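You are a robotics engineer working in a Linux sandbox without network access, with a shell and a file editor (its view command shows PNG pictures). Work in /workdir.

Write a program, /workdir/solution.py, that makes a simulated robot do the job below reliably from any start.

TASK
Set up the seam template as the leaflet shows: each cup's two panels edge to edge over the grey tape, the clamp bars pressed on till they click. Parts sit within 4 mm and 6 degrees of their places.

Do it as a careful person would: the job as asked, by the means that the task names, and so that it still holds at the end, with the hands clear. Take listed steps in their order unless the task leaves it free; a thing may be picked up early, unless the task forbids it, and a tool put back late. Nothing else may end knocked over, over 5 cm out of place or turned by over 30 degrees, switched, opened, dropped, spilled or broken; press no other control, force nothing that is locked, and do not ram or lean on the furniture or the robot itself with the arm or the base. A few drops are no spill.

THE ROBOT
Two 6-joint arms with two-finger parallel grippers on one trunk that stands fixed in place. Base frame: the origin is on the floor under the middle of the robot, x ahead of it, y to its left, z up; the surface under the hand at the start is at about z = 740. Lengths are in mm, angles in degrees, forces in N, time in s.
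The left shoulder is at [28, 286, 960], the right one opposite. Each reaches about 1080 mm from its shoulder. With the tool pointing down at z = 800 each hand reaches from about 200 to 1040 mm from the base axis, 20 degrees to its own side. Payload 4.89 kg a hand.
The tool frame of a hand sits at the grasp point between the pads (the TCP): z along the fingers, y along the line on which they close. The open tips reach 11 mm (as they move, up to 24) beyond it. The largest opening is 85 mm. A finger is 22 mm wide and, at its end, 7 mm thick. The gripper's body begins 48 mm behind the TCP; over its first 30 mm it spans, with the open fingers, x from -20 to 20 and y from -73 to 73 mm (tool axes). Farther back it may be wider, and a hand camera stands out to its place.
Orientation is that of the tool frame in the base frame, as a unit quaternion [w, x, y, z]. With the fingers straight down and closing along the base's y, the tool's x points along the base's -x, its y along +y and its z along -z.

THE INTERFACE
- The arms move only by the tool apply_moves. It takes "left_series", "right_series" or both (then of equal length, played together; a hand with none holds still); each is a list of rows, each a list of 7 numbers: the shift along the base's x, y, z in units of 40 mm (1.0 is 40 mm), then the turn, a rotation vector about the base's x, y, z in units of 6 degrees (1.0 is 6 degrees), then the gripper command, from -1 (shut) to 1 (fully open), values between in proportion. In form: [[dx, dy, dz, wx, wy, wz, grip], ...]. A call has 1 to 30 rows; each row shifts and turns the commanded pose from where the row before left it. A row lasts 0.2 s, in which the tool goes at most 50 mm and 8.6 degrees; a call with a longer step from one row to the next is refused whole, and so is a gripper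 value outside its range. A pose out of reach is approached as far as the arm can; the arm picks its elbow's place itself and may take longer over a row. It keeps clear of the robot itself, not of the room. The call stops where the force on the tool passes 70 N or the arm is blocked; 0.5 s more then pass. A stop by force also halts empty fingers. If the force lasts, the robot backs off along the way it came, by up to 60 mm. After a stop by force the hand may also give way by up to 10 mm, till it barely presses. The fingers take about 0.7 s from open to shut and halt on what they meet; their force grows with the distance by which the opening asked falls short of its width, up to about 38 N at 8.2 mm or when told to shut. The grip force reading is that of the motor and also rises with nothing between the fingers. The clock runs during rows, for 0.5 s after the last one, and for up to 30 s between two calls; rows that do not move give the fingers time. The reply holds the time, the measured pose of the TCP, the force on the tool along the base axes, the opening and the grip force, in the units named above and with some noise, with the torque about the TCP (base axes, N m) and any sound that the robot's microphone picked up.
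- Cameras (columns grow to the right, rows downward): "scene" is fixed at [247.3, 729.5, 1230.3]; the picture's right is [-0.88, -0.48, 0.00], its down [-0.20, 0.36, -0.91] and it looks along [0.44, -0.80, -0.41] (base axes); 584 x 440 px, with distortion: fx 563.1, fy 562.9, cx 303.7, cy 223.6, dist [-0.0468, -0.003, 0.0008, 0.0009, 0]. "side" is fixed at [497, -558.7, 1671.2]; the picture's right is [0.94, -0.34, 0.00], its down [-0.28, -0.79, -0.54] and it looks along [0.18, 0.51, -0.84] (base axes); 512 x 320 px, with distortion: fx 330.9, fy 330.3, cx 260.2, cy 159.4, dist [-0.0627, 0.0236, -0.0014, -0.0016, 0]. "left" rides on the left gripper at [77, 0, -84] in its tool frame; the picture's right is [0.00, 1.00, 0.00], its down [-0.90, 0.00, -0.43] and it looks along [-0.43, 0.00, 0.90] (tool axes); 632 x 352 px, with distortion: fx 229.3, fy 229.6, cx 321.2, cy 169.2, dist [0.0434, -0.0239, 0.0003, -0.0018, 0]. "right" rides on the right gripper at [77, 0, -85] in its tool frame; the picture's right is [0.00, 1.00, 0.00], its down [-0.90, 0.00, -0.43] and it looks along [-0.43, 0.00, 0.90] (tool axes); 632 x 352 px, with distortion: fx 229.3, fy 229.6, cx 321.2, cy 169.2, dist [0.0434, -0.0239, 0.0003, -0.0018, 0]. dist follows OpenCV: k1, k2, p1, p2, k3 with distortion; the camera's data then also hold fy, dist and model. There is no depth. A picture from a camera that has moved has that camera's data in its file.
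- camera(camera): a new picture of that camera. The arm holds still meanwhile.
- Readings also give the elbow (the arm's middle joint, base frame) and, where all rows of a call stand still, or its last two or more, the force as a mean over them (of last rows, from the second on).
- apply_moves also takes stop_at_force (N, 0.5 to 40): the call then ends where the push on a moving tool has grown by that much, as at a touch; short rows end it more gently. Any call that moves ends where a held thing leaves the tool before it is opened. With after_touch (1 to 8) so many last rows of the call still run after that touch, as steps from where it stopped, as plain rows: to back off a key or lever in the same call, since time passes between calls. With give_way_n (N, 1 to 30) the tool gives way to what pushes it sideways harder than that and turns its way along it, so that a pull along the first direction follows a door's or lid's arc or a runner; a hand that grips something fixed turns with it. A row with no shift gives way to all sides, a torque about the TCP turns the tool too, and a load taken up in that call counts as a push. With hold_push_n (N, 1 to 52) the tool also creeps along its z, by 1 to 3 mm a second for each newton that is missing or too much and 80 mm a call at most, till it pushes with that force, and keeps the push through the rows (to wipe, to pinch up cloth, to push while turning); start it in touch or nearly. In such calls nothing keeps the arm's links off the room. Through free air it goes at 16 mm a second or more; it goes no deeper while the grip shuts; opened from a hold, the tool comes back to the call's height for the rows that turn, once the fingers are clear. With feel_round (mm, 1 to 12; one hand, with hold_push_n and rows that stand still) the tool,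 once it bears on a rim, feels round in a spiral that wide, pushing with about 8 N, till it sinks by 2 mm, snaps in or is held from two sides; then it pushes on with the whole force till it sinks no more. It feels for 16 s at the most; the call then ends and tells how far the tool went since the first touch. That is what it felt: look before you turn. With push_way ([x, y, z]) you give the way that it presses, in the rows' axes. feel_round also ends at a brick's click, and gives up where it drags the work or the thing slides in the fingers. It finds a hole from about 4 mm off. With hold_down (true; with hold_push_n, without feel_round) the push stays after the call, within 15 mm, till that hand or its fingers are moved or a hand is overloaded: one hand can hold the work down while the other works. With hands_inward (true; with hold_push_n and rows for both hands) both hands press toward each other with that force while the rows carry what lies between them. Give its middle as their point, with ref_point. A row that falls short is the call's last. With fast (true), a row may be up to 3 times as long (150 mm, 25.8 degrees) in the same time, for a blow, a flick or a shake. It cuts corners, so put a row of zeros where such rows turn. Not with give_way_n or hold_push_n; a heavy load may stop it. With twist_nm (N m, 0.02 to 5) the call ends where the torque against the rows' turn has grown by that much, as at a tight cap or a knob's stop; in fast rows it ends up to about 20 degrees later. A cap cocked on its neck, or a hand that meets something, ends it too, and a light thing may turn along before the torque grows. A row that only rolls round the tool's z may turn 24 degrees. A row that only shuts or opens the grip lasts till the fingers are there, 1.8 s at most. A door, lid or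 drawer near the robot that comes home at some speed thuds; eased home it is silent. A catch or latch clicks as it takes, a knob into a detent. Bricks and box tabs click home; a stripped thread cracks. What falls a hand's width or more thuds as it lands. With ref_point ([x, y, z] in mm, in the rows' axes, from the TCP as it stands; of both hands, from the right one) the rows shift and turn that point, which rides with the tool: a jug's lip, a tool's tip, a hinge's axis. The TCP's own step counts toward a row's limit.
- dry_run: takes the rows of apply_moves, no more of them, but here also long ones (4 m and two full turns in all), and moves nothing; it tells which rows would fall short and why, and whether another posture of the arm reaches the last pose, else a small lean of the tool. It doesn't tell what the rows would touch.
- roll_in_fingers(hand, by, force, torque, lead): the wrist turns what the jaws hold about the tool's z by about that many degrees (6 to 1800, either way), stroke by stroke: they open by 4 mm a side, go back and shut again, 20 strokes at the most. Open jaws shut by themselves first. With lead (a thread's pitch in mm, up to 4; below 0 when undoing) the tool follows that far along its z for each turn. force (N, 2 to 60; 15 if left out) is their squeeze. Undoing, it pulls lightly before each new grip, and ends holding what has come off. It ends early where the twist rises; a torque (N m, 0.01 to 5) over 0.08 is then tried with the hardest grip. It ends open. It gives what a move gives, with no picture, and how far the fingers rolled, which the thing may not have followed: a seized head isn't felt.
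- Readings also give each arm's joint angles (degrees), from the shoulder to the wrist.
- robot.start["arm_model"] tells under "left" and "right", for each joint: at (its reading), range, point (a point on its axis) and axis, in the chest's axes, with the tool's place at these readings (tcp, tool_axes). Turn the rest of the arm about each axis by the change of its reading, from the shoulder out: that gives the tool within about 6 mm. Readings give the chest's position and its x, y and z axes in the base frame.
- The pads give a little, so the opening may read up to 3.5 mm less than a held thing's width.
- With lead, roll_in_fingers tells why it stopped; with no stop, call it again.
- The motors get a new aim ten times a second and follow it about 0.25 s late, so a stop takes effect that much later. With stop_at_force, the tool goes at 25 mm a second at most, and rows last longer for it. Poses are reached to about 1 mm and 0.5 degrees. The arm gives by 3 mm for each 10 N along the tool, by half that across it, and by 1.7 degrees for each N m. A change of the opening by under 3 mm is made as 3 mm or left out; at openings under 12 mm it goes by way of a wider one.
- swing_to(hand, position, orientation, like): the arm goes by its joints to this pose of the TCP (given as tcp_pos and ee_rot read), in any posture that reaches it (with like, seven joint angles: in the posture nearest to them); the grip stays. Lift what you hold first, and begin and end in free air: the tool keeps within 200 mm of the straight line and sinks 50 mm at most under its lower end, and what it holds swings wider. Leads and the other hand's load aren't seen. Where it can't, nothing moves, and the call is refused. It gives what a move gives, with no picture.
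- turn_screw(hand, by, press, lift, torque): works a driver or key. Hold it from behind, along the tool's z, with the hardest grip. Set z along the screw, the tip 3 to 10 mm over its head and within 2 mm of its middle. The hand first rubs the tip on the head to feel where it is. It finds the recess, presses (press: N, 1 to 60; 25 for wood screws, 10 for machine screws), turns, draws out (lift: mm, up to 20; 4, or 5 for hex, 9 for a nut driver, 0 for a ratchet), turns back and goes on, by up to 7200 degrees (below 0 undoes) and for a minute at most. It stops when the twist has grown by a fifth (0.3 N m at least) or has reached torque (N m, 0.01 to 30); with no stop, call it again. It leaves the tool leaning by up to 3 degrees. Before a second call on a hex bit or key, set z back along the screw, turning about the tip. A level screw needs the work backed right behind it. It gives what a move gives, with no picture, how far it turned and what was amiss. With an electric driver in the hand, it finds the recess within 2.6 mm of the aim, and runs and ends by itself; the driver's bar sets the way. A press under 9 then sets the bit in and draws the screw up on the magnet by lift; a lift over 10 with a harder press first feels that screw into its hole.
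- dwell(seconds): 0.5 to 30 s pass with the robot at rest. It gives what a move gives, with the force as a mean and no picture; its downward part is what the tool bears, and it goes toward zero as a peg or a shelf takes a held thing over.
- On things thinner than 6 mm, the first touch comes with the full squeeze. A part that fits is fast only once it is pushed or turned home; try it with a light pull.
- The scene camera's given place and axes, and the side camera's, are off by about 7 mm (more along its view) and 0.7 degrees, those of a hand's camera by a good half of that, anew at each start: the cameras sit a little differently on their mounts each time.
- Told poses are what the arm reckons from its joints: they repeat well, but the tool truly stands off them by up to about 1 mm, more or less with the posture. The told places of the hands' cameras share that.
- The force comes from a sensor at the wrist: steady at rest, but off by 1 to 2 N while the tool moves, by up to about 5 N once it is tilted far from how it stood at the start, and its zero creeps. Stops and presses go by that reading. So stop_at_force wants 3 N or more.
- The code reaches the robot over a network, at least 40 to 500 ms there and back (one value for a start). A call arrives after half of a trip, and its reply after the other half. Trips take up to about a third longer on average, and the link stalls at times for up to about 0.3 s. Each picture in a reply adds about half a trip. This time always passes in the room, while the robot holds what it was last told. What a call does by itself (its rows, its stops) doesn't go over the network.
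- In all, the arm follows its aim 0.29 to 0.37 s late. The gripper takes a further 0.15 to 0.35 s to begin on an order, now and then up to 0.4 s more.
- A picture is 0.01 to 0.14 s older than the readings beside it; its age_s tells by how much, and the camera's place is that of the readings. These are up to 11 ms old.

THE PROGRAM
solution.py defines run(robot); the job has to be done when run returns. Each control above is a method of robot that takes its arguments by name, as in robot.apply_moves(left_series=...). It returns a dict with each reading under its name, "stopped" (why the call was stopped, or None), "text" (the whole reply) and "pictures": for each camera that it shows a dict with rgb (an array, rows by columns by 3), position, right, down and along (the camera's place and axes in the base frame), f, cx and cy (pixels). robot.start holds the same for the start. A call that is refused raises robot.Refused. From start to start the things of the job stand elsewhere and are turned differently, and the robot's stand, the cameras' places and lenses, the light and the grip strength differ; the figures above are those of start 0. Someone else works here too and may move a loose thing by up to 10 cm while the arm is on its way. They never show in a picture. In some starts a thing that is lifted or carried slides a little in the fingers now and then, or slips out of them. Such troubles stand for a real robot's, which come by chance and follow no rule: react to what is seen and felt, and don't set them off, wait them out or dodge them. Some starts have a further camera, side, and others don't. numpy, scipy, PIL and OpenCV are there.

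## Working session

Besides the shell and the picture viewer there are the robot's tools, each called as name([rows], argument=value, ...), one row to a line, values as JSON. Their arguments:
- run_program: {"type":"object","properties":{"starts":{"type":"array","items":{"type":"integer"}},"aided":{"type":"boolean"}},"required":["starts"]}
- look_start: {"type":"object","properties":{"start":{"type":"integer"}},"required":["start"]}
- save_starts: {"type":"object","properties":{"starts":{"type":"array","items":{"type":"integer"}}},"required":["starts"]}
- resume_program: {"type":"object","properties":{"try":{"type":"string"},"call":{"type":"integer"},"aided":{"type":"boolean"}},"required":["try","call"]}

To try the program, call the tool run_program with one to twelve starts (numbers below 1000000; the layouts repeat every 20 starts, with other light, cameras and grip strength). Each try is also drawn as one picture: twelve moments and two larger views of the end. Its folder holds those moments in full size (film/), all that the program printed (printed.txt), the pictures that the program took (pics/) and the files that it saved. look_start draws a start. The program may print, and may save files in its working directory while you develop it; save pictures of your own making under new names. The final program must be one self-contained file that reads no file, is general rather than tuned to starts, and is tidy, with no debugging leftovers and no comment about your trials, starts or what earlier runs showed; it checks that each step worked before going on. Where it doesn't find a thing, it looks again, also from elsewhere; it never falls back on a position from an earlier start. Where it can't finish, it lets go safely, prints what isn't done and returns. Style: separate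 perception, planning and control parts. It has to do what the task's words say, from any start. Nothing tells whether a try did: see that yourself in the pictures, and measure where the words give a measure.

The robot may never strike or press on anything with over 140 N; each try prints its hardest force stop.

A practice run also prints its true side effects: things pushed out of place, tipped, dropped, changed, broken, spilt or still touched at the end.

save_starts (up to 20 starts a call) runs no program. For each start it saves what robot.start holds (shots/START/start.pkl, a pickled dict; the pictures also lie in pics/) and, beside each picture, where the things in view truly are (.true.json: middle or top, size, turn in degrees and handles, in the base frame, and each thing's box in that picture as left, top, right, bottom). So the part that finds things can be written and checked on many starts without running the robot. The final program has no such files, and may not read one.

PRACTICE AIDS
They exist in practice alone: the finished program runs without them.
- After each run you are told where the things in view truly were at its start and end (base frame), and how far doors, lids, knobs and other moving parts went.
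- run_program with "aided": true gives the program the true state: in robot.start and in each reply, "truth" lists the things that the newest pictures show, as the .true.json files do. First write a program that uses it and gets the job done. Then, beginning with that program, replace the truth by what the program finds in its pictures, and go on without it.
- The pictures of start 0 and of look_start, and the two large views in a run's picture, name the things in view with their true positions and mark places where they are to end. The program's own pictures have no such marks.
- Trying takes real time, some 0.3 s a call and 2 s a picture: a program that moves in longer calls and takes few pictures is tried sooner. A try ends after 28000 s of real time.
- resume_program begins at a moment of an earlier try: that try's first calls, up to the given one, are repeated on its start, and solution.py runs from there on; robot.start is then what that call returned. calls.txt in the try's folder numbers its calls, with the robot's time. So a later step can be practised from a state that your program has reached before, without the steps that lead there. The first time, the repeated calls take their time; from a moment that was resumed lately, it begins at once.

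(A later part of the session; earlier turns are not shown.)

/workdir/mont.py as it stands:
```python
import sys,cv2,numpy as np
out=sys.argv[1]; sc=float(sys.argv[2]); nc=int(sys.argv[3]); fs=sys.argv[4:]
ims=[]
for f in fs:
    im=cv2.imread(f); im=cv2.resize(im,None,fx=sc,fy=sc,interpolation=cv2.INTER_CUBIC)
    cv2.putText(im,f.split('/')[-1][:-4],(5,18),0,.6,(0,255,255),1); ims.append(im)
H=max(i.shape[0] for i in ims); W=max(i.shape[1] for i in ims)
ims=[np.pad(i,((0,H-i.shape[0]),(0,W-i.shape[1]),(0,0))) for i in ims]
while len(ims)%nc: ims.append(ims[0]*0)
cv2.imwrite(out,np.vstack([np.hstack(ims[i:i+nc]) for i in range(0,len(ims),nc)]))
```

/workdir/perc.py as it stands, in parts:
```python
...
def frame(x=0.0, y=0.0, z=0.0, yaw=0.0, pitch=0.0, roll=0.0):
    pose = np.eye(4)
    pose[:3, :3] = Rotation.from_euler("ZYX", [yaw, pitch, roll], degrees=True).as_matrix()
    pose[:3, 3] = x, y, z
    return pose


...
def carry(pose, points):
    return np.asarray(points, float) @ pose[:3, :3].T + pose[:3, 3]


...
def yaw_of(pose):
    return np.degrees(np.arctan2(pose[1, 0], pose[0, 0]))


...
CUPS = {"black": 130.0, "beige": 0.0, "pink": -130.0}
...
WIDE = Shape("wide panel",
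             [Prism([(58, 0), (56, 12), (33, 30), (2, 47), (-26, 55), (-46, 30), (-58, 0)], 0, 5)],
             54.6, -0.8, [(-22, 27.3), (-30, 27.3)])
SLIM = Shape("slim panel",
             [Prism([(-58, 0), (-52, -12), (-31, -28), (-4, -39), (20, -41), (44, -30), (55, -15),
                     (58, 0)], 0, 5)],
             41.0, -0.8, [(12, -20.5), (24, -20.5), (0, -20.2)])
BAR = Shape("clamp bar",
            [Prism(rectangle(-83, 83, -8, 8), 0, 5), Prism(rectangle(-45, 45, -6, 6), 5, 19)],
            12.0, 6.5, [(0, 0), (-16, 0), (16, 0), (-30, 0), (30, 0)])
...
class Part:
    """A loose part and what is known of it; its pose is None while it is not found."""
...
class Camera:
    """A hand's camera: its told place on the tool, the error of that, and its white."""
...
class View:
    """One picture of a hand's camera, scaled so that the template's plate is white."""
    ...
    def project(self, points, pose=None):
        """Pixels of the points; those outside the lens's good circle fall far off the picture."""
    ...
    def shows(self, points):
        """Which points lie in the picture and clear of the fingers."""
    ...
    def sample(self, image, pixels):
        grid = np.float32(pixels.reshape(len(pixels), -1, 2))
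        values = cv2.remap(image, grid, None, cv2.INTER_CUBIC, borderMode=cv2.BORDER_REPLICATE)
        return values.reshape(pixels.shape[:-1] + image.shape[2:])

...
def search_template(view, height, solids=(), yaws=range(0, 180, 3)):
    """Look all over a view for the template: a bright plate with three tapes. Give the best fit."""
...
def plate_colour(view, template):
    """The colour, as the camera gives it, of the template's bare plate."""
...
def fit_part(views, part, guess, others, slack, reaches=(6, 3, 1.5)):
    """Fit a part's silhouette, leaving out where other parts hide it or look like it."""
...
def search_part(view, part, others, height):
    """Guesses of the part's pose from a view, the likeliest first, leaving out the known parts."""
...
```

```bash
cd /workdir; cat > t2.py <<'E'
from perc import *
import pickle,time
cams=pickle.load(open('tmp/cams0.pkl','rb'))
L=pickle.load(open('runs/003_start0/log.pkl','rb'))
gaps=[85,85,0]+[85]*8
def centre(part,pose):
    o=part.shape.prisms[0].outline; c=(o.min(0)+o.max(0))/2
    return carry(pose,[[*c,0]])[0]
ims=[]
for (t,c,o),g in list(zip(L,gaps))[:7]:
    v=View(o['pictures'][c],cams[c],g)
    parts=[Part(s,k) for k in CUPS for s in(WIDE,SLIM)]+[Part(BAR,'blue') for _ in range(6)]
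    im=cv2.resize(o['pictures'][c]['rgb'][:,:,::-1],None,fx=1.5,fy=1.5,interpolation=cv2.INTER_CUBIC)
    print('---',t)
    for p in parts:
        t0=time.time(); others=[q for q in parts if q.pose is not None]
        h=748 if p.shape is BAR else 756
        for gs in search_part(v,p,others,h):
            f=fit_part([v],p,gs,others,(20,20,.1,.02,.02,10))
            cc=centre(p,f.pose); T=min(o['truth'],key=lambda t:np.hypot(*(cc[:2]-t['centre'][:2])))
            print(p,np.round(cc,1),round(yaw_of(f.pose),1),'sup',round(f.support,2),f.count,'|',T['name'],np.round(cc[:2]-T['centre'][:2],1),T['yaw'],round(time.time()-t0,2))
            for e in f.edges:
                for q in e.pixels: cv2.circle(im,tuple(np.int32((q+.5)*1.5)),1,(0,255,0) if f.support>.7 else (0,0,255),-1)
            if f.support>.7: p.pose=f.pose; break
    ims.append(im)
cv2.imwrite('tmp/a.png',np.vstack([np.hstack(ims[i:i+2]) for i in (0,3,5)]))
E
python t2.py
```

```text
--- a
black wide panel [795.4 225.  755.9] -0.0 sup 1.0 97 | wide cup panel [ 0.4 -0. ] -90.0 0.65
beige wide panel [794.9 325.1 756. ] 0.2 sup 0.88 111 | wide cup panel [-0.1  0.1] -90.0 0.6
pink slim panel [645.7 271.4 756. ] 174.0 sup 0.56 55 | wide cup panel [ 5.7 -3.6] -90.0 0.68
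clamp bar [662.4  59.6 748.1] 90.0 sup 1.0 146 | clamp bar [ 0.4 -0.4] 0.0 0.46
clamp bar [662.7 -55.2 748. ] 90.0 sup 0.0 92 | seam template board [-57.3 -10.2] -90.0 0.45
clamp bar [662.7 -55.2 748. ] 90.0 sup 0.0 92 | seam template board [-57.3 -10.2] -90.0 0.68
clamp bar [662.7 -55.2 748. ] 90.0 sup 0.0 92 | seam template board [-57.3 -10.2] -90.0 0.66
clamp bar [662.7 -55.2 748. ] 90.0 sup 0.0 92 | seam template board [-57.3 -10.2] -90.0 0.67
clamp bar [662.7 -55.2 748. ] 90.0 sup 0.0 92 | seam template board [-57.3 -10.2] -90.0 0.67
--- b
black wide panel [794.2 220.4 756. ] -0.8 sup 0.34 111 | wide cup panel [-0.8 -4.6] -90.0 0.48
black slim panel [792.4 212.5 756. ] -173.6 sup 0.3 105 | wide cup panel [ -2.6 -12.5] -90.0 0.47
beige slim panel [813.1 309.  756. ] 179.0 sup 0.35 71 | wide cup panel [ 18.1 -16. ] -90.0 0.47
--- b
black wide panel [791.8 217.8 756. ] 1.5 sup 0.34 111 | wide cup panel [-3.2 -7.2] -90.0 0.49
black slim panel [797.8 210.1 756. ] -176.9 sup 0.32 105 | wide cup panel [  2.8 -14.9] -90.0 0.48
beige slim panel [800.4 312.9 756. ] -173.1 sup 0.37 63 | wide cup panel [  5.4 -12.1] -90.0 0.48
--- c
black wide panel [790.2 214.6 756. ] 2.3 sup 0.35 111 | wide cup panel [ -4.8 -10.4] -90.0 0.44
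black slim panel [799.6 217.4 756. ] -27.3 sup 0.3 105 | wide cup panel [ 4.6 -7.6] -90.0 0.56
clamp bar [661.6  60.  748.1] 90.0 sup 0.72 141 | clamp bar [-0.4 -0. ] 0.0 0.46
clamp bar [619.4  60.  748. ] 90.1 sup 0.7 132 | clamp bar [-0.6 -0. ] 0.0 0.5
--- d
clamp bar [661.8  59.6 748. ] 90.0 sup 0.67 107 | clamp bar [-0.2 -0.4] 0.0 0.41
clamp bar [619.7  59.6 748. ] 90.0 sup 0.66 128 | clamp bar [-0.3 -0.4] 0.0 0.76
clamp bar [661.8  59.6 748. ] 90.0 sup 0.67 107 | clamp bar [-0.2 -0.4] 0.0 0.45
clamp bar [619.7  59.6 748. ] 90.0 sup 0.66 128 | clamp bar [-0.3 -0.4] 0.0 0.74
clamp bar [661.8  59.6 748. ] 90.0 sup 0.67 107 | clamp bar [-0.2 -0.4] 0.0 0.39
clamp bar [619.7  59.6 748. ] 90.0 sup 0.66 128 | clamp bar [-0.3 -0.4] 0.0 0.66
clamp bar [661.8  59.6 748. ] 90.0 sup 0.67 107 | clamp bar [-0.2 -0.4] 0.0 0.47
clamp bar [619.7  59.6 748. ] 90.0 sup 0.66 128 | clamp bar [-0.3 -0.4] 0.0 0.76
clamp bar [661.8  59.6 748. ] 90.0 sup 0.67 107 | clamp bar [-0.2 -0.4] 0.0 0.44
clamp bar [619.7  59.6 748. ] 90.0 sup 0.66 128 | clamp bar [-0.3 -0.4] 0.0 0.77
clamp bar [661.8  59.6 748. ] 90.0 sup 0.67 107 | clamp bar [-0.2 -0.4] 0.0 0.43
clamp bar [619.7  59.6 748. ] 90.0 sup 0.66 128 | clamp bar [-0.3 -0.4] 0.0 0.69
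--- e
black wide panel [795.2 225.  755.8] 0.1 sup 1.0 111 | wide cup panel [ 0.2 -0. ] -90.0 0.47
beige wide panel [795.1 324.7 756.1] -0.4 sup 0.88 92 | wide cup panel [ 0.1 -0.3] -90.0 0.46
--- f
black wide panel [505.1  88.7 756. ] 85.8 sup 0.4 111 | clamp bar [-35.9 -13.3] 176.0 0.47
black slim panel [524.4  72.4 756. ] 89.8 sup 0.33 102 | clamp bar [-16.6 -29.6] 176.0 0.41
clamp bar [620.2  59.8 748. ] 90.0 sup 0.77 143 | clamp bar [ 0.2 -0.2] 0.0 0.41
clamp bar [662.5  60.  748.1] 90.1 sup 1.0 144 | clamp bar [ 0.5 -0. ] 0.0 0.43
clamp bar [547.2 108.1 748. ] 85.9 sup 0.55 116 | clamp bar [6.2 6.1] 176.0 0.4
clamp bar [547.2 108.1 748. ] 85.9 sup 0.55 116 | clamp bar [6.2 6.1] 176.0 0.32
clamp bar [547.2 108.1 748. ] 85.9 sup 0.55 116 | clamp bar [6.2 6.1] 176.0 0.43
clamp bar [547.2 108.1 748. ] 85.9 sup 0.55 116 | clamp bar [6.2 6.1] 176.0 0.26
```

View /workdir/tmp/a.png

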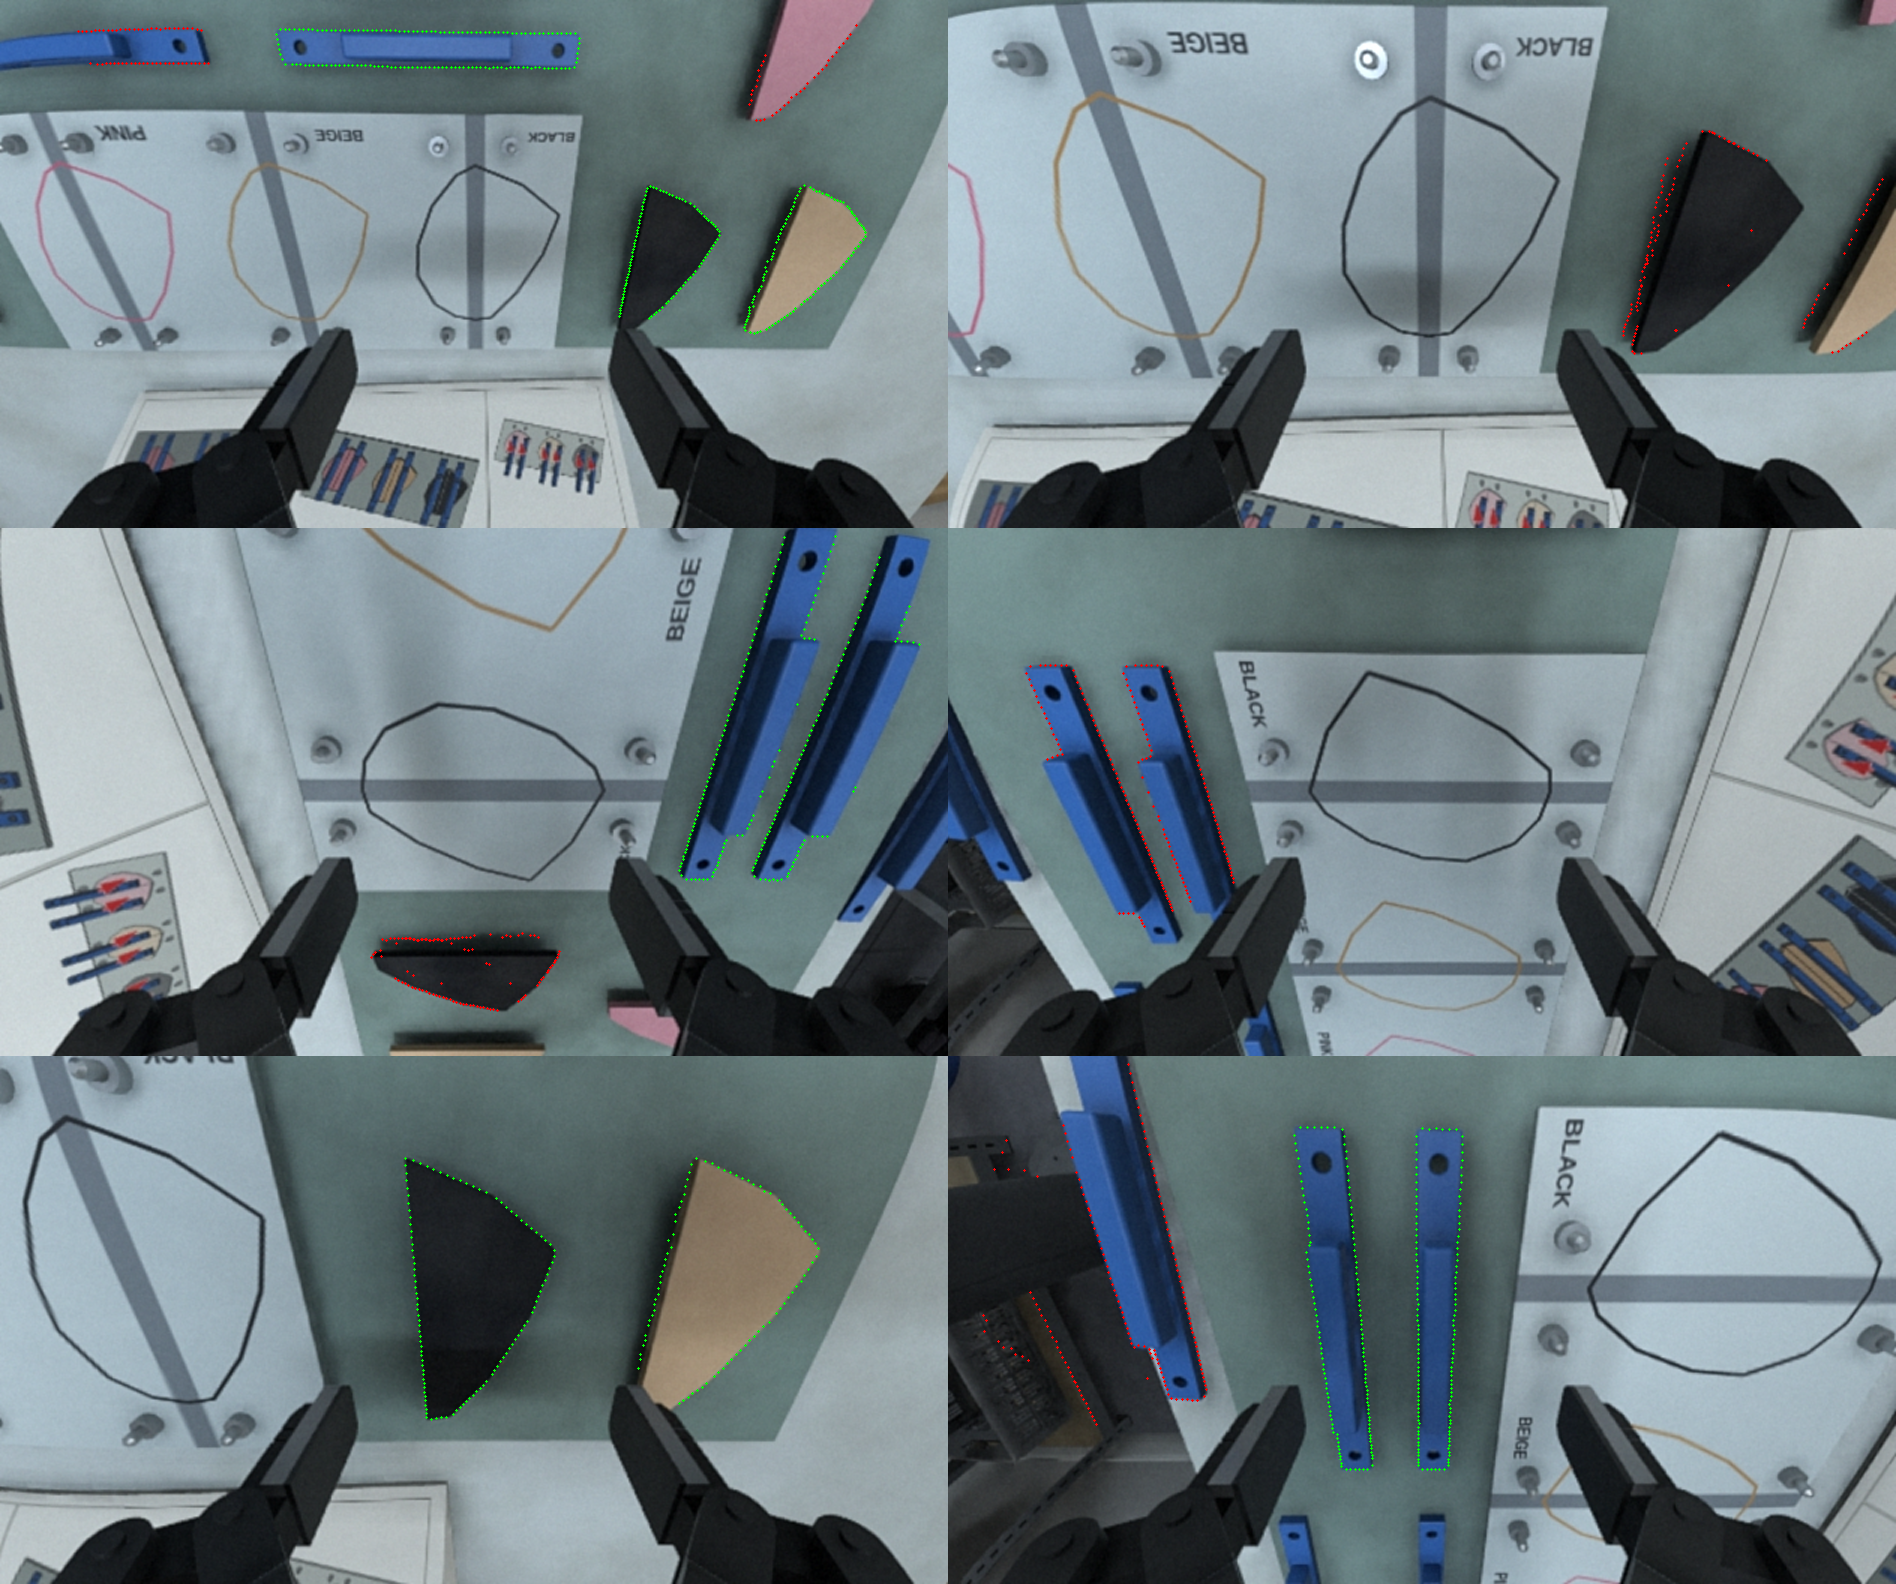

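```bash
cd /workdir; P=runs/005_start0/pics; python mont.py tmp/m.png 1.5 2 $P/033_right.png $P/040_right.png $P/051_left.png $P/077_left.png $P/091_left.png $P/094_left.png; grep -v TRUE runs/005_start0/printed.txt | cut -c1-210 | head -70; python - <<'E'
import pickle
S=pickle.load(open('shots/0/start.pkl','rb')); print(S['arm_model']['left']); print(S.keys())
E
```

```text
 left t 3.1 want [785 112 820] at [785.2, 111.9, 820.1] [0.0, 0.0, 1.0, 0.0] F [-0.5, 0.0, -0.2] T [-0.02, -0.07, 0.0] gap 85.1 0.0 stop None []
x+.3 left t 4.2 want None at [785.2, 111.9, 820.2] [0.0, 0.0, 1.0, 0.0] F [-0.5, 0.1, -0.4] T [-0.04, -0.06, 0.01] gap 85.1 0.1 stop None []
x+.3 left t 5.3 want None at [785.2, 111.9, 820.2] [0.0, 0.0, 1.0, 0.0] F [-0.6, 0.0, -0.3] T [-0.02, -0.08, 0.0] gap 85.1 0.1 stop None []
x+.3 left t 6.5 want None at [786.0, 111.5, 820.2] [0.0, 0.0, 1.0, 0.0] F [-0.7, 0.0, -0.2] T [-0.02, -0.11, 0.0] gap 85.1 0.1 stop None []
x+.3 left t 7.6 want None at [786.0, 111.5, 820.3] [0.0, 0.0, 1.0, 0.0] F [-0.8, 0.0, -0.3] T [-0.03, -0.13, 0.0] gap 85.1 0.2 stop None []
x+.3 left t 8.8 want None at [786.0, 111.5, 820.3] [0.0, 0.0, 1.0, 0.0] F [-0.7, 0.0, -0.3] T [-0.02, -0.11, 0.01] gap 85.1 0.0 stop None []
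x+.3 left t 9.9 want None at [786.9, 112.1, 820.1] [0.0, 0.0, 1.0, 0.0] F [-0.7, 0.0, -0.5] T [-0.02, -0.1, 0.01] gap 85.1 0.0 stop None []
y-.3 left t 11.1 want None at [787.2, 111.3, 820.2] [0.0, 0.0, 1.0, 0.0] F [-0.6, 0.1, -0.3] T [-0.04, -0.09, 0.02] gap 85.1 0.1 stop None []
y-.3 left t 12.2 want None at [787.3, 111.2, 820.2] [0.0, 0.0, 1.0, 0.0] F [-0.5, 0.3, -0.3] T [-0.06, -0.08, 0.02] gap 85.1 0.1 stop None []
y-.3 left t 13.4 want None at [787.3, 111.2, 820.1] [0.0, 0.0, 1.0, 0.0] F [-0.7, 0.1, -0.1] T [-0.03, -0.1, 0.02] gap 85.1 0.1 stop None []
y-.3 left t 14.5 want None at [786.5, 110.7, 820.3] [0.0, 0.0, 1.0, 0.0] F [-0.4, 0.1, -0.2] T [-0.04, -0.06, 0.0] gap 85.1 0.1 stop None []
y-.3 left t 15.6 want None at [786.8, 109.9, 820.0] [0.0, 0.0, 1.0, 0.0] F [-0.2, 0.3, -0.3] T [-0.06, -0.03, -0.02] gap 85.1 0.1 stop None []
y-.3 left t 16.8 want None at [786.9, 110.1, 820.2] [0.0, 0.0, 1.0, 0.0] F [-0.6, 0.2, -0.3] T [-0.04, -0.07, -0.01] gap 85.1 0.1 stop None []
y+.5 left t 17.9 want None at [786.9, 110.1, 820.2] [0.0, 0.0, 1.0, 0.0] F [-0.4, 0.3, -0.3] T [-0.06, -0.06, -0.02] gap 85.1 0.1 stop None []
y+.5 left t 19.1 want None at [786.9, 110.1, 820.2] [0.0, 0.0, 1.0, 0.0] F [-0.5, 0.2, -0.3] T [-0.05, -0.06, -0.01] gap 85.1 0.0 stop None []
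y+.5 left t 20.2 want None at [787.0, 111.6, 820.3] [0.0, 0.0, 1.0, 0.0] F [-0.4, 0.1, -0.2] T [-0.04, -0.06, -0.01] gap 85.1 0.0 stop None []
y+.5 left t 21.4 want None at [787.0, 111.4, 820.5] [0.0, 0.0, 1.0, 0.0] F [-0.4, 0.1, -0.3] T [-0.04, -0.06, -0.01] gap 85.1 0.1 stop None []
 left t 24.3 want [650 350 900] at [650.0, 350.2, 899.8] [0.0, 0.0, 1.0, 0.0] F [0.5, -0.2, -0.2] T [0.03, 0.05, 0.01] gap 85.1 0.0 stop None []
 right t 27.6 want [ 805 -315  810] at [805.2, -314.6, 809.7] [0.0, -0.001, 1.0, 0.0] F [-0.5, -0.9, 0.7] T [0.12, -0.08, 0.0] gap 56.3 0.1 stop None []
 right t 30.6 want [ 805 -315  777] at [804.3, -315.3, 777.0] [-0.001, -0.001, 1.0, 0.0] F [-0.4, -0.8, 0.4] T [0.12, -0.07, 0.02] gap 56.3 0.1 stop None []
grip right t 33.0 want None at [804.3, -315.3, 777.1] [-0.001, -0.001, 1.0, 0.0] F [-0.3, -0.8, 0.5] T [0.12, -0.05, 0.01] gap 40.9 18.3 stop None []
 right t 36.0 want [ 805 -315  810] at [805.0, -314.6, 809.7] [0.0, 0.004, 1.0, 0.0] F [-0.3, -1.1, 0.4] T [0.16, -0.05, -0.01] gap 40.9 18.4 stop None []
 right t 39.9 want [795.   53.5 810. ] at [794.7, 53.2, 809.9] [0.003, -0.001, 1.0, 0.001] F [-0.8, -0.9, 0.1] T [0.13, -0.13, 0.0] gap 40.9 18.5 stop None []
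 right t 42.6 want [795.   53.5 783. ] at [795.0, 53.1, 782.1] [0.0, -0.001, 1.0, -0.002] F [-0.5, -0.2, 0.5] T [0.04, -0.09, 0.02] gap 40.9 18.7 stop None []
 right t 45.1 want [795.   53.5 770. ] at [794.8, 53.1, 778.4] [0.0, -0.001, 1.0, -0.002] F [-0.4, -0.7, 0.9] T [0.12, -0.09, 0.0] gap 40.9 18.1 stop stopped in row 8 (right hand): the force on the tool changed
open right t 47.5 want None at [794.8, 53.1, 778.4] [0.0, 0.0, 1.0, -0.002] F [-0.9, -0.7, 0.4] T [0.1, -0.13, 0.0] gap 44.8 0.0 stop None []
 right t 50.2 want [795.   53.5 800. ] at [795.9, 53.8, 799.9] [-0.002, 0.0, 1.0, 0.003] F [-0.7, -0.5, 0.5] T [0.06, -0.12, -0.01] gap 44.8 0.0 stop None []
 right t 53.6 want [ 650 -300  900] at [649.8, -300.5, 900.0] [-0.001, 0.0, 1.0, -0.001] F [-0.1, -0.5, 0.5] T [0.07, -0.01, 0.0] gap 44.8 0.0 stop None []
 left t 56.1 want [773 225 810] at [772.5, 224.9, 810.0] [0.0, 0.0, 1.0, 0.0] F [-0.3, 0.3, -0.1] T [-0.06, -0.04, 0.01] gap 72.4 0.0 stop None []
 left t 58.2 want [773 225 775] at [773.0, 224.8, 775.3] [0.0, 0.0, 1.0, 0.0] F [-0.5, 0.0, -0.1] T [-0.02, -0.07, 0.02] gap 72.4 0.1 stop None []
grip left t 60.5 want None at [773.0, 224.8, 775.4] [0.0, 0.0, 1.0, 0.0] F [-0.2, 0.0, 0.1] T [-0.04, -0.04, 0.02] gap 54.4 14.3 stop None []
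 left t 62.4 want [773 225 805] at [773.2, 225.0, 805.2] [0.0, 0.0, 1.0, 0.0] F [-0.3, 0.2, -0.3] T [-0.02, -0.05, 0.0] gap 54.4 14.8 stop None []
 left t 65.0 want [763.  112.5 805. ] at [763.0, 112.4, 804.7] [0.0, 0.0, 1.0, -0.001] F [-0.1, 0.3, -0.4] T [-0.05, -0.02, 0.01] gap 54.4 14.3 stop None []
 left t 67.7 want [763.  112.5 781. ] at [763.3, 112.4, 781.1] [0.0, 0.0, 1.0, 0.0] F [-0.2, 0.2, 0.1] T [-0.03, -0.04, 0.03] gap 54.4 14.0 stop None []
 left t 70.0 want [763.  112.5 770. ] at [763.3, 112.3, 776.2] [0.0, 0.0, 1.0, 0.0] F [-0.1, 0.0, 0.7] T [0.0, -0.03, 0.01] gap 54.4 15.0 stop stopped in row 8 (left hand): the force on the tool changed by as m
open left t 72.0 want None at [763.3, 112.3, 776.2] [0.0, 0.0, 1.0, 0.0] F [0.0, 0.3, 0.3] T [-0.05, -0.01, 0.02] gap 58.9 0.1 stop None []
 left t 74.8 want [763.  112.5 800. ] at [762.7, 112.8, 800.0] [0.0, 0.0, 1.0, 0.0] F [-0.5, 0.1, -0.4] T [0.0, -0.06, 0.0] gap 58.9 0.1 stop None []
 left t 76.9 want [793  19 800] at [793.1, 18.3, 800.2] [-0.001, 0.0, 1.0, 0.0] F [-0.2, 0.1, -0.4] T [-0.02, -0.01, 0.01] gap 0.0 30.3 stop None []
 left t 79.4 want [793.   19.  781.5] at [792.9, 19.3, 781.2] [-0.001, 0.0, 1.0, 0.0] F [-0.1, 0.2, -0.1] T [-0.04, -0.02, 0.01] gap 0.0 30.8 stop None []
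 left t 82.4 want [793.   26.  781.5] at [792.9, 26.2, 781.5] [0.003, 0.0, 1.0, 0.003] F [-0.2, 0.1, 0.0] T [-0.01, -0.04, 0.0] gap 0.0 30.7 stop None []
 left t 85.5 want [793.   35.  781.5] at [792.9, 35.2, 781.6] [-0.001, 0.0, 1.0, 0.0] F [-0.2, 0.1, -0.1] T [-0.02, -0.04, 0.0] gap 0.0 30.3 stop None []
 left t 87.8 want [793.   37.  781.5] at [792.6, 37.1, 781.2] [0.001, 0.0, 1.0, -0.003] F [-0.3, 0.0, -0.3] T [-0.02, -0.04, 0.0] gap 0.0 30.6 stop None []
 left t 90.2 want [793.   32.  781.5] at [793.4, 32.4, 781.8] [-0.001, 0.0, 1.0, 0.0] F [-0.2, 0.2, -0.4] T [-0.04, -0.02, -0.01] gap 0.0 29.6 stop None []
 left t 91.5 want [793  32 820] at [792.9, 31.6, 819.9] [0.0, 0.0, 1.0, 0.0] F [-0.5, -0.1, -0.4] T [0.0, -0.08, -0.02] gap 0.0 30.4 stop None []
 left t 96.2 want [662  60 820] at [662.4, 60.1, 820.1] [0.003, 0.708, 0.706, 0.001] F [0.3, 0.1, -0.1] T [-0.01, 0.04, 0.01] gap 28.1 0.0 stop None []
 left t 99.4 want [662  60 779] at [661.6, 60.3, 778.8] [-0.002, 0.708, 0.706, 0.002] F [-0.5, 0.0, 0.1] T [0.0, -0.08, 0.01] gap 28.1 0.0 stop None []
grip left t 101.9 want None at [661.8, 60.3, 779.0] [-0.002, 0.705, 0.71, -0.002] F [-0.1, -0.3, 0.3] T [-0.02, 0.0, 0.0] gap 12.1 37.9 stop None []
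 left t 104.7 want [662  60 820] at [661.3, 60.2, 820.2] [-0.001, 0.708, 0.706, 0.002] F [-0.1, 0.3, -0.2] T [-0.06, -0.01, 0.0] gap 12.1 38.0 stop None []
 left t 108.5 want [785 107 820] at [785.6, 106.5, 820.3] [0.0, 0.001, 1.0, 0.001] F [-0.6, -0.2, -0.6] T [0.01, -0.09, -0.01] gap 12.1 37.4 stop None []
 left t 111.4 want [785 107 805] at [784.3, 107.2, 804.9] [0.0, 0.002, 1.0, 0.001] F [0.1, 0.3, -0.2] T [-0.06, 0.02, 0.02] gap 12.1 38.5 stop None []
{'at': [13.57, 6.11, 0.0, 100.55, 106.69, 89.97, 13.58], 'range': [[-170.0, 170.0], [-95.0, 112.0], [0.0, 0.0], [2.0, 164.0], [-66.0, 273.0], [-170.0, 170.0], [-175.0, 175.0]], 'point': [[60.0, 420.0, 0.0], [27.6, 285.8, 0.0], [27.6, 285.8, 0.0], [102.3, 402.6, 422.6], [467.4, 314.5, 310.2], [437.6, 191.0, 310.2], [534.8, 167.5, 210.3]], 'axis': [[0.0, 0.0, -1.0], [0.2346, 0.9721, 0.0], [0.0, 0.0, 0.0], [0.2346, 0.9721, 0.0], [-0.2346, -0.9721, 0.0], [0.9721, -0.2346, 0.0006], [-0.0005, 0.0007, 1.0]], 'slides': [False, False, False, False, False, False, False], 'tcp': [534.9, 167.4, 68.3], 'tool_axes': [[-1.0, -0.0002, -0.0005], [-0.0002, 1.0, -0.0007], [0.0005, -0.0007, -1.0]]}
dict_keys(['stopped', 'text', 't', 'left_tcp_pos', 'left_ee_rot', 'left_ft_force', 'left_torque', 'left_finger_gap', 'left_gripper_force', 'left_joint angles', 'left_elbow', 'right_tcp_pos', 'right_ee_rot', 'right_ft_force', 'right_torque', 'right_finger_gap', 'right_gripper_force', 'right_joint angles', 'right_elbow', 'chest position', 'chest axes', 'pictures', 'arm_model'])
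```

View /workdir/tmp/m.png

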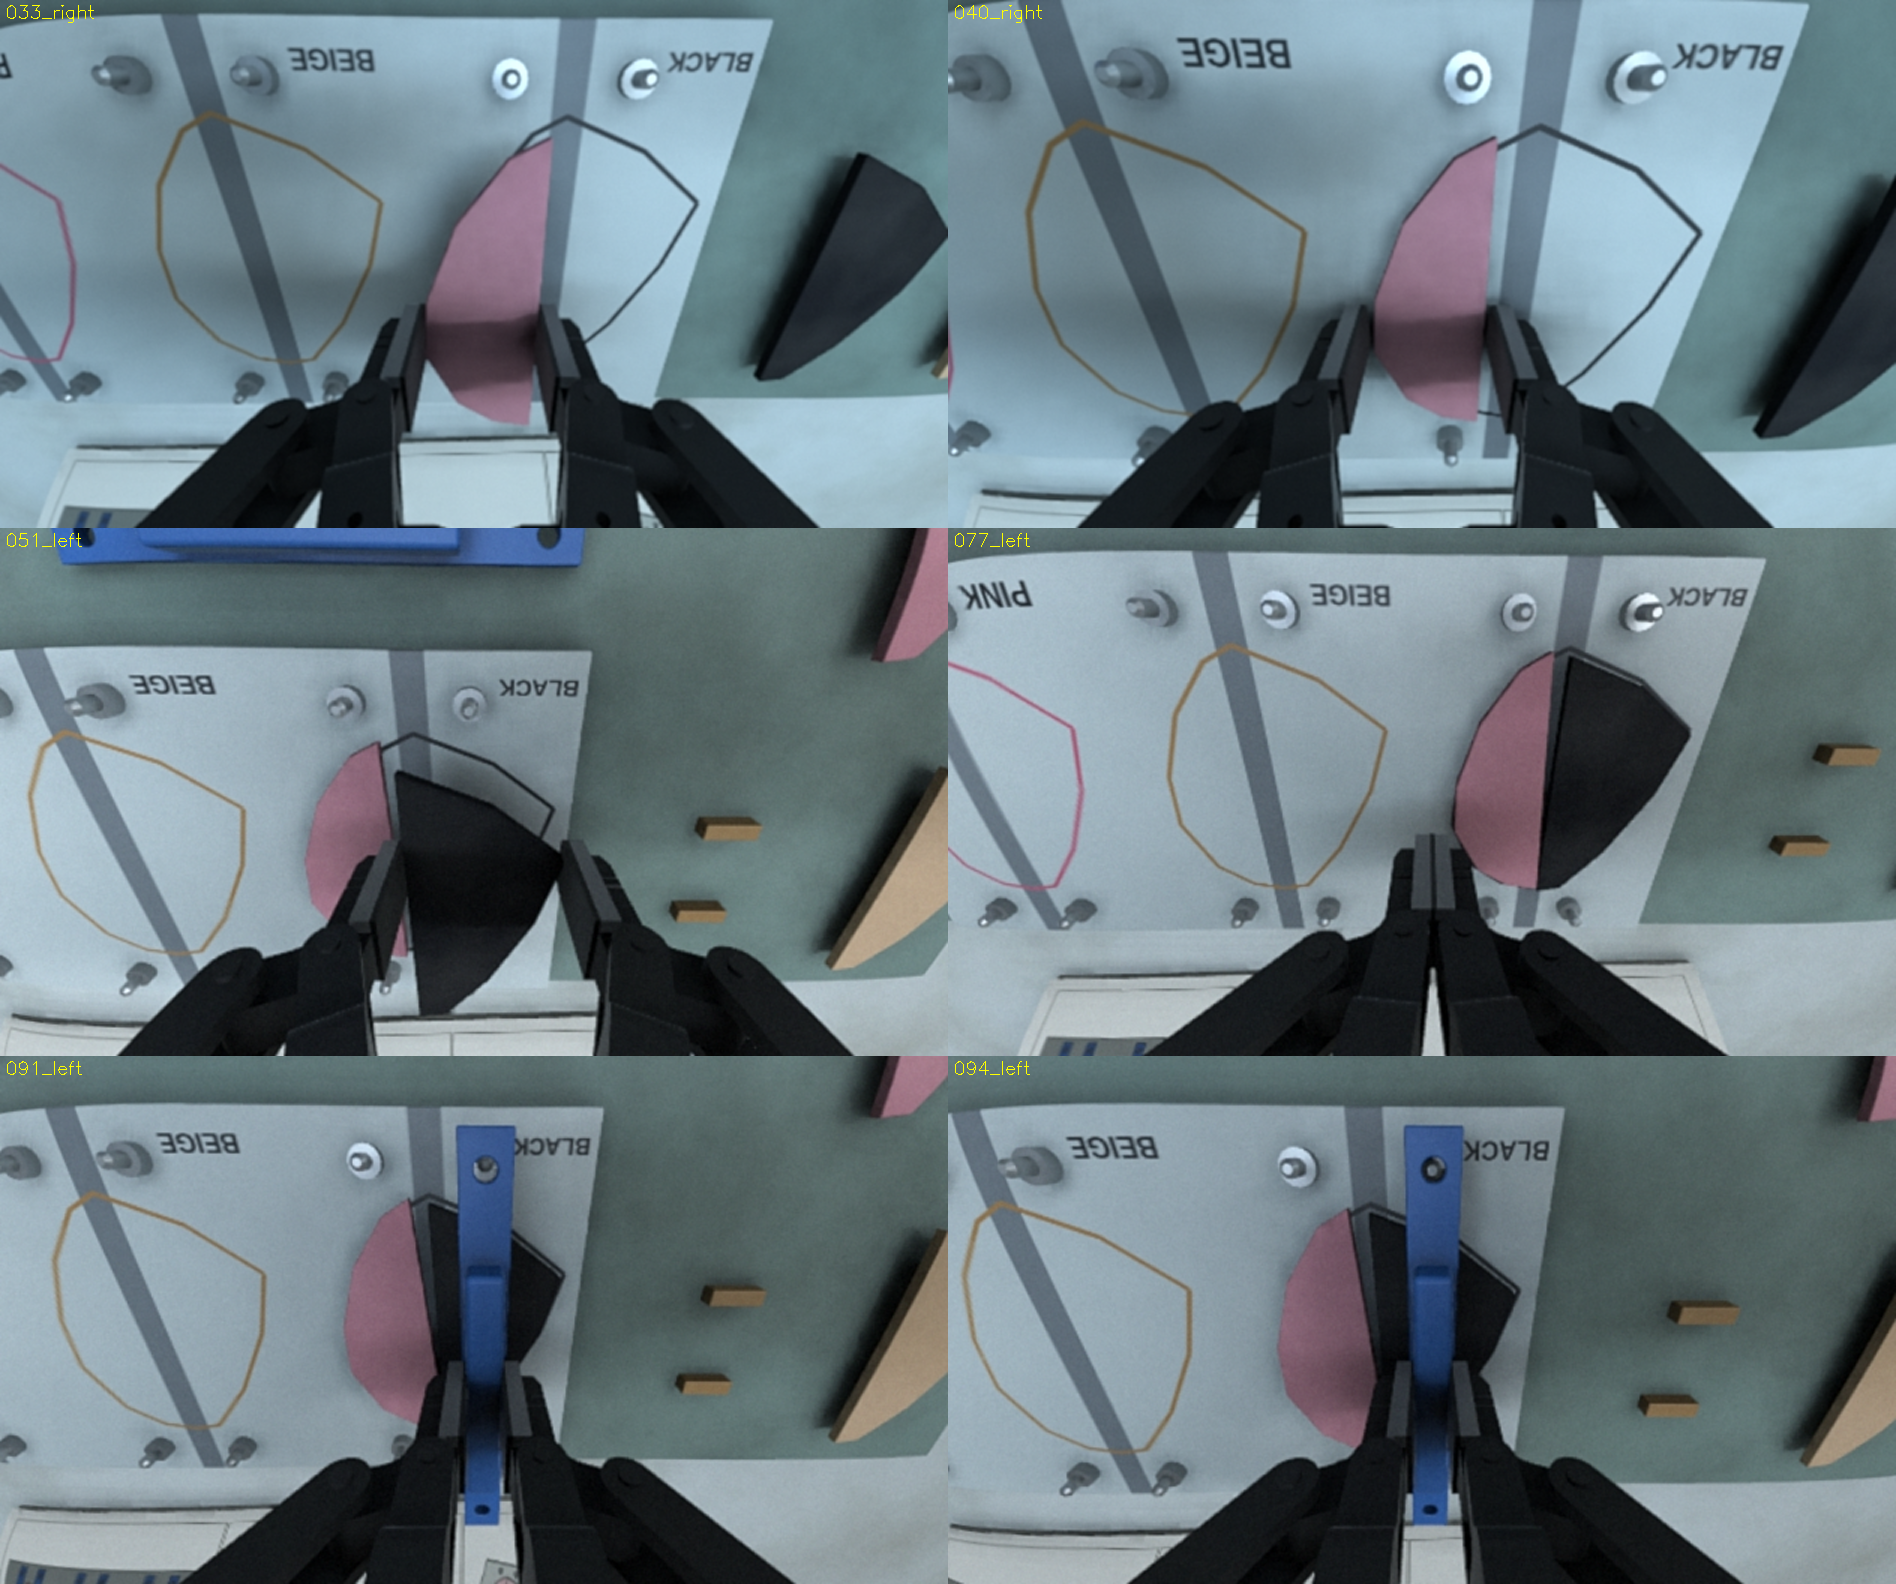

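```bash
cd /workdir; cat > t3.py <<'E'
from perc import *
import pickle,json,time
np.set_printoptions(precision=2,suppress=True,linewidth=200)
def toolpose(r,h):
    q=r[h+'_ee_rot']; P=np.eye(4); P[:3,:3]=Rotation.from_quat([*q[1:],q[0]]).as_matrix(); P[:3,3]=r[h+'_tcp_pos']; return P
def truth(s):
    th={}
    for cam in('side','scene','left','right'):
        for t in json.load(open(f'shots/{s}/pics/000_{cam}.true.json'))['things']: th[(t['name'],tuple(t['centre']))]=t
    return list(th.values())
out=[]
for s in range(20):
    S=pickle.load(open(f'shots/{s}/start.pkl','rb')); th=truth(s)
    T=[t for t in th if t['name']=='seam template'][0]['centre']; TT=frame(T[0],T[1],756)
    for h in('left','right'):
        cam=Camera(S['pictures'][h],toolpose(S,h)); v=View(S['pictures'][h],cam,85)
        f=search_template(v,756.)
        if f.support<.8: print(s,h,'none',round(f.support,2),f.count); continue
        cam.correction=inv(v.told)@TT@inv(f.pose)@v.told; cam.white=plate_colour(v,f.pose); v=View(S['pictures'][h],cam,85)
        out.append((s,h,cam))
        def col(x,y,z):
            p=carry(TT,[(x+a,y+b,z) for a in(-15,-8,0,8,15) for b in(-2,0,2)]); ok=v.shows(p)
            return np.median(v.sample(v.rgb,v.project(p[ok])),0) if ok.sum()>4 else np.full(3,np.nan)
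        sg=1 if h=='left' else -1
        bar=[t for t in th if t['name']=='clamp bar' and t['yaw']==0 and (t['centre'][1]-T[1])*sg>0]
        b=bar[0]['centre'] if bar else [0,0]
        p=carry(TT,[(b[0]-T[0],b[1]-T[1]+a,11) for a in range(-30,31,6)]); 
        print(s,h[0],round(f.support,2),np.int32(cam.white),'blk',col(10,270,5) if sg>0 else col(10,-370,5),'bei',col(10,370,5) if sg>0 else col(-145,-320,5),'pnk',col(-145,320,5) if sg>0 else col(10,-270,5),'brd',col(-70,sg*320,-8),'bar',np.median(v.sample(v.rgb,v.project(p)),0))
pickle.dump(out,open('tmp/startcams.pkl','wb'))
E
python t3.py
```

```text
0 l 1.0 [180 200 211] blk [0.19 0.19 0.2 ] bei [1.06 0.86 0.68] pnk [1.1  0.75 0.8 ] brd [0.62 0.68 0.65] bar [0.35 0.57 0.91]
0 right none 0.36 525
1 l 0.95 [255 255 255] blk [0.21 0.21 0.22] bei [0.97 0.85 0.67] pnk [0.93 0.68 0.72] brd [0.52 0.61 0.55] bar [0.45 0.67 0.97]
1 r 1.0 [231 238 232] blk [0.18 0.17 0.18] bei [0.9  0.74 0.59] pnk [0.97 0.68 0.72] brd [0.48 0.53 0.5 ] bar [0.43 0.62 0.92]
2 l 1.0 [199 193 179] blk [0.2  0.19 0.2 ] bei [nan nan nan] pnk [0.88 0.6  0.65] brd [0.61 0.66 0.61] bar [0.37 0.5  0.77]
2 r 1.0 [226 218 200] blk [0.2  0.19 0.2 ] bei [1.02 0.83 0.66] pnk [1.05 0.73 0.78] brd [0.63 0.68 0.63] bar [0.33 0.53 0.85]
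3 l 0.99 [158 161 157] blk [0.21 0.2  0.21] bei [1.08 0.88 0.7 ] pnk [1.13 0.77 0.84] brd [0.63 0.7  0.66] bar [0.35 0.55 0.9 ]
3 r 1.0 [143 156 163] blk [0.15 0.16 0.17] bei [0.99 0.82 0.65] pnk [0.98 0.66 0.72] brd [0.57 0.64 0.61] bar [0.37 0.57 0.91]
4 l 1.0 [216 217 207] blk [0.21 0.2  0.21] bei [1.04 0.85 0.68] pnk [0.96 0.64 0.69] brd [0.63 0.68 0.63] bar [0.38 0.54 0.83]
4 r 1.0 [203 215 211] blk [nan nan nan] bei [0.79 0.64 0.5 ] pnk [1.01 0.69 0.74] brd [0.59 0.64 0.6 ] bar [0.34 0.5  0.78]
5 l 0.95 [219 213 197] blk [0.21 0.2  0.21] bei [1.01 0.84 0.67] pnk [1.01 0.71 0.76] brd [0.62 0.67 0.63] bar [0.41 0.59 0.88]
5 r 1.0 [215 217 204] blk [0.19 0.18 0.19] bei [0.99 0.8  0.64] pnk [1.02 0.7  0.75] brd [0.61 0.67 0.63] bar [0.37 0.57 0.88]
6 l 1.0 [167 169 173] blk [0.2  0.19 0.2 ] bei [nan nan nan] pnk [1.09 0.74 0.79] brd [0.61 0.66 0.62] bar [0.37 0.56 0.88]
6 r 1.0 [192 192 185] blk [0.17 0.17 0.18] bei [0.82 0.65 0.51] pnk [0.99 0.67 0.73] brd [0.55 0.59 0.56] bar [0.42 0.56 0.84]
7 l 0.99 [208 218 215] blk [0.2  0.2  0.21] bei [nan nan nan] pnk [1.06 0.72 0.78] brd [0.62 0.67 0.63] bar [0.44 0.42 0.41]
7 r 1.0 [188 188 179] blk [0.15 0.14 0.15] bei [0.72 0.56 0.44] pnk [0.91 0.6  0.66] brd [0.46 0.5  0.48] bar [0.42 0.55 0.81]
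8 l 0.99 [192 213 220] blk [0.21 0.2  0.22] bei [1.06 0.86 0.7 ] pnk [1.08 0.74 0.79] brd [0.64 0.69 0.65] bar [0.38 0.58 0.9 ]
8 r 1.0 [180 185 184] blk [nan nan nan] bei [0.81 0.66 0.52] pnk [0.98 0.66 0.72] brd [0.58 0.63 0.6 ] bar [0.34 0.52 0.82]
9 l 1.0 [205 209 200] blk [0.21 0.2  0.21] bei [1.05 0.86 0.7 ] pnk [0.85 0.57 0.62] brd [0.56 0.61 0.57] bar [0.47 0.61 0.87]
9 r 0.99 [201 211 209] blk [0.17 0.17 0.18] bei [0.94 0.76 0.61] pnk [0.98 0.67 0.72] brd [0.51 0.56 0.53] bar [0.43 0.61 0.92]
10 l 1.0 [190 211 215] blk [0.2  0.2  0.21] bei [1.04 0.84 0.68] pnk [0.95 0.64 0.7 ] brd [0.55 0.6  0.57] bar [0.39 0.56 0.86]
10 r 0.99 [208 216 206] blk [0.17 0.16 0.17] bei [0.94 0.76 0.61] pnk [1.01 0.69 0.74] brd [0.54 0.6  0.57] bar [0.4  0.58 0.89]
11 l 1.0 [176 191 188] blk [0.19 0.19 0.2 ] bei [nan nan nan] pnk [1.01 0.69 0.75] brd [0.6  0.65 0.62] bar [0.35 0.54 0.88]
11 right none 0.3 830
12 l 1.0 [190 202 208] blk [0.19 0.19 0.2 ] bei [0.94 0.75 0.61] pnk [nan nan nan] brd [0.56 0.61 0.58] bar [0.61 0.67 0.65]
12 r 1.0 [170 180 183] blk [0.19 0.19 0.2 ] bei [0.92 0.74 0.58] pnk [1.08 0.73 0.79] brd [0.6  0.65 0.62] bar [0.39 0.53 0.8 ]
13 l 1.0 [201 205 197] blk [0.19 0.19 0.2 ] bei [0.99 0.81 0.65] pnk [0.91 0.61 0.67] brd [0.58 0.63 0.59] bar [0.39 0.57 0.87]
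13 r 1.0 [232 239 226] blk [nan nan nan] bei [1.03 0.83 0.68] pnk [1.05 0.72 0.78] brd [0.63 0.69 0.66] bar [0.38 0.57 0.88]
14 l 1.0 [211 223 214] blk [0.21 0.2  0.21] bei [1.03 0.83 0.67] pnk [0.98 0.67 0.72] brd [0.51 0.55 0.52] bar [0.4  0.56 0.87]
14 right none 0.28 828
15 l 1.0 [234 247 254] blk [0.22 0.21 0.23] bei [1.04 0.86 0.71] pnk [1.02 0.71 0.78] brd [0.63 0.69 0.66] bar [0.39 0.59 0.91]
15 r 1.0 [217 224 230] blk [nan nan nan] bei [0.94 0.77 0.63] pnk [1.01 0.71 0.77] brd [0.61 0.67 0.65] bar [0.38 0.58 0.89]
16 l 1.0 [190 196 193] blk [0.22 0.21 0.22] bei [1.12 0.91 0.72] pnk [1.09 0.74 0.8 ] brd [0.65 0.69 0.64] bar [0.39 0.59 0.93]
16 r 1.0 [154 157 154] blk [nan nan nan] bei [1.04 0.84 0.66] pnk [1.01 0.68 0.74] brd [0.6  0.66 0.62] bar [0.42 0.6  0.93]
17 l 1.0 [133 142 144] blk [0.19 0.18 0.2 ] bei [1.13 0.91 0.71] pnk [1.06 0.7  0.76] brd [0.6  0.65 0.61] bar [0.37 0.55 0.87]
17 r 1.0 [133 147 151] blk [0.17 0.16 0.18] bei [1.   0.79 0.62] pnk [1.04 0.68 0.75] brd [0.57 0.63 0.6 ] bar [0.46 0.62 0.93]
18 l 1.0 [170 173 170] blk [0.2  0.19 0.2 ] bei [nan nan nan] pnk [0.9  0.59 0.64] brd [0.6  0.65 0.62] bar [0.32 0.49 0.79]
18 right none 0.26 616
19 l 1.0 [164 176 175] blk [0.2  0.19 0.2 ] bei [nan nan nan] pnk [1.03 0.7  0.76] brd [0.62 0.68 0.64] bar [0.38 0.57 0.89]
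19 r 1.0 [212 203 188] blk [0.18 0.17 0.17] bei [0.89 0.73 0.57] pnk [0.99 0.68 0.73] brd [0.52 0.56 0.53] bar [0.4  0.57 0.89]
```

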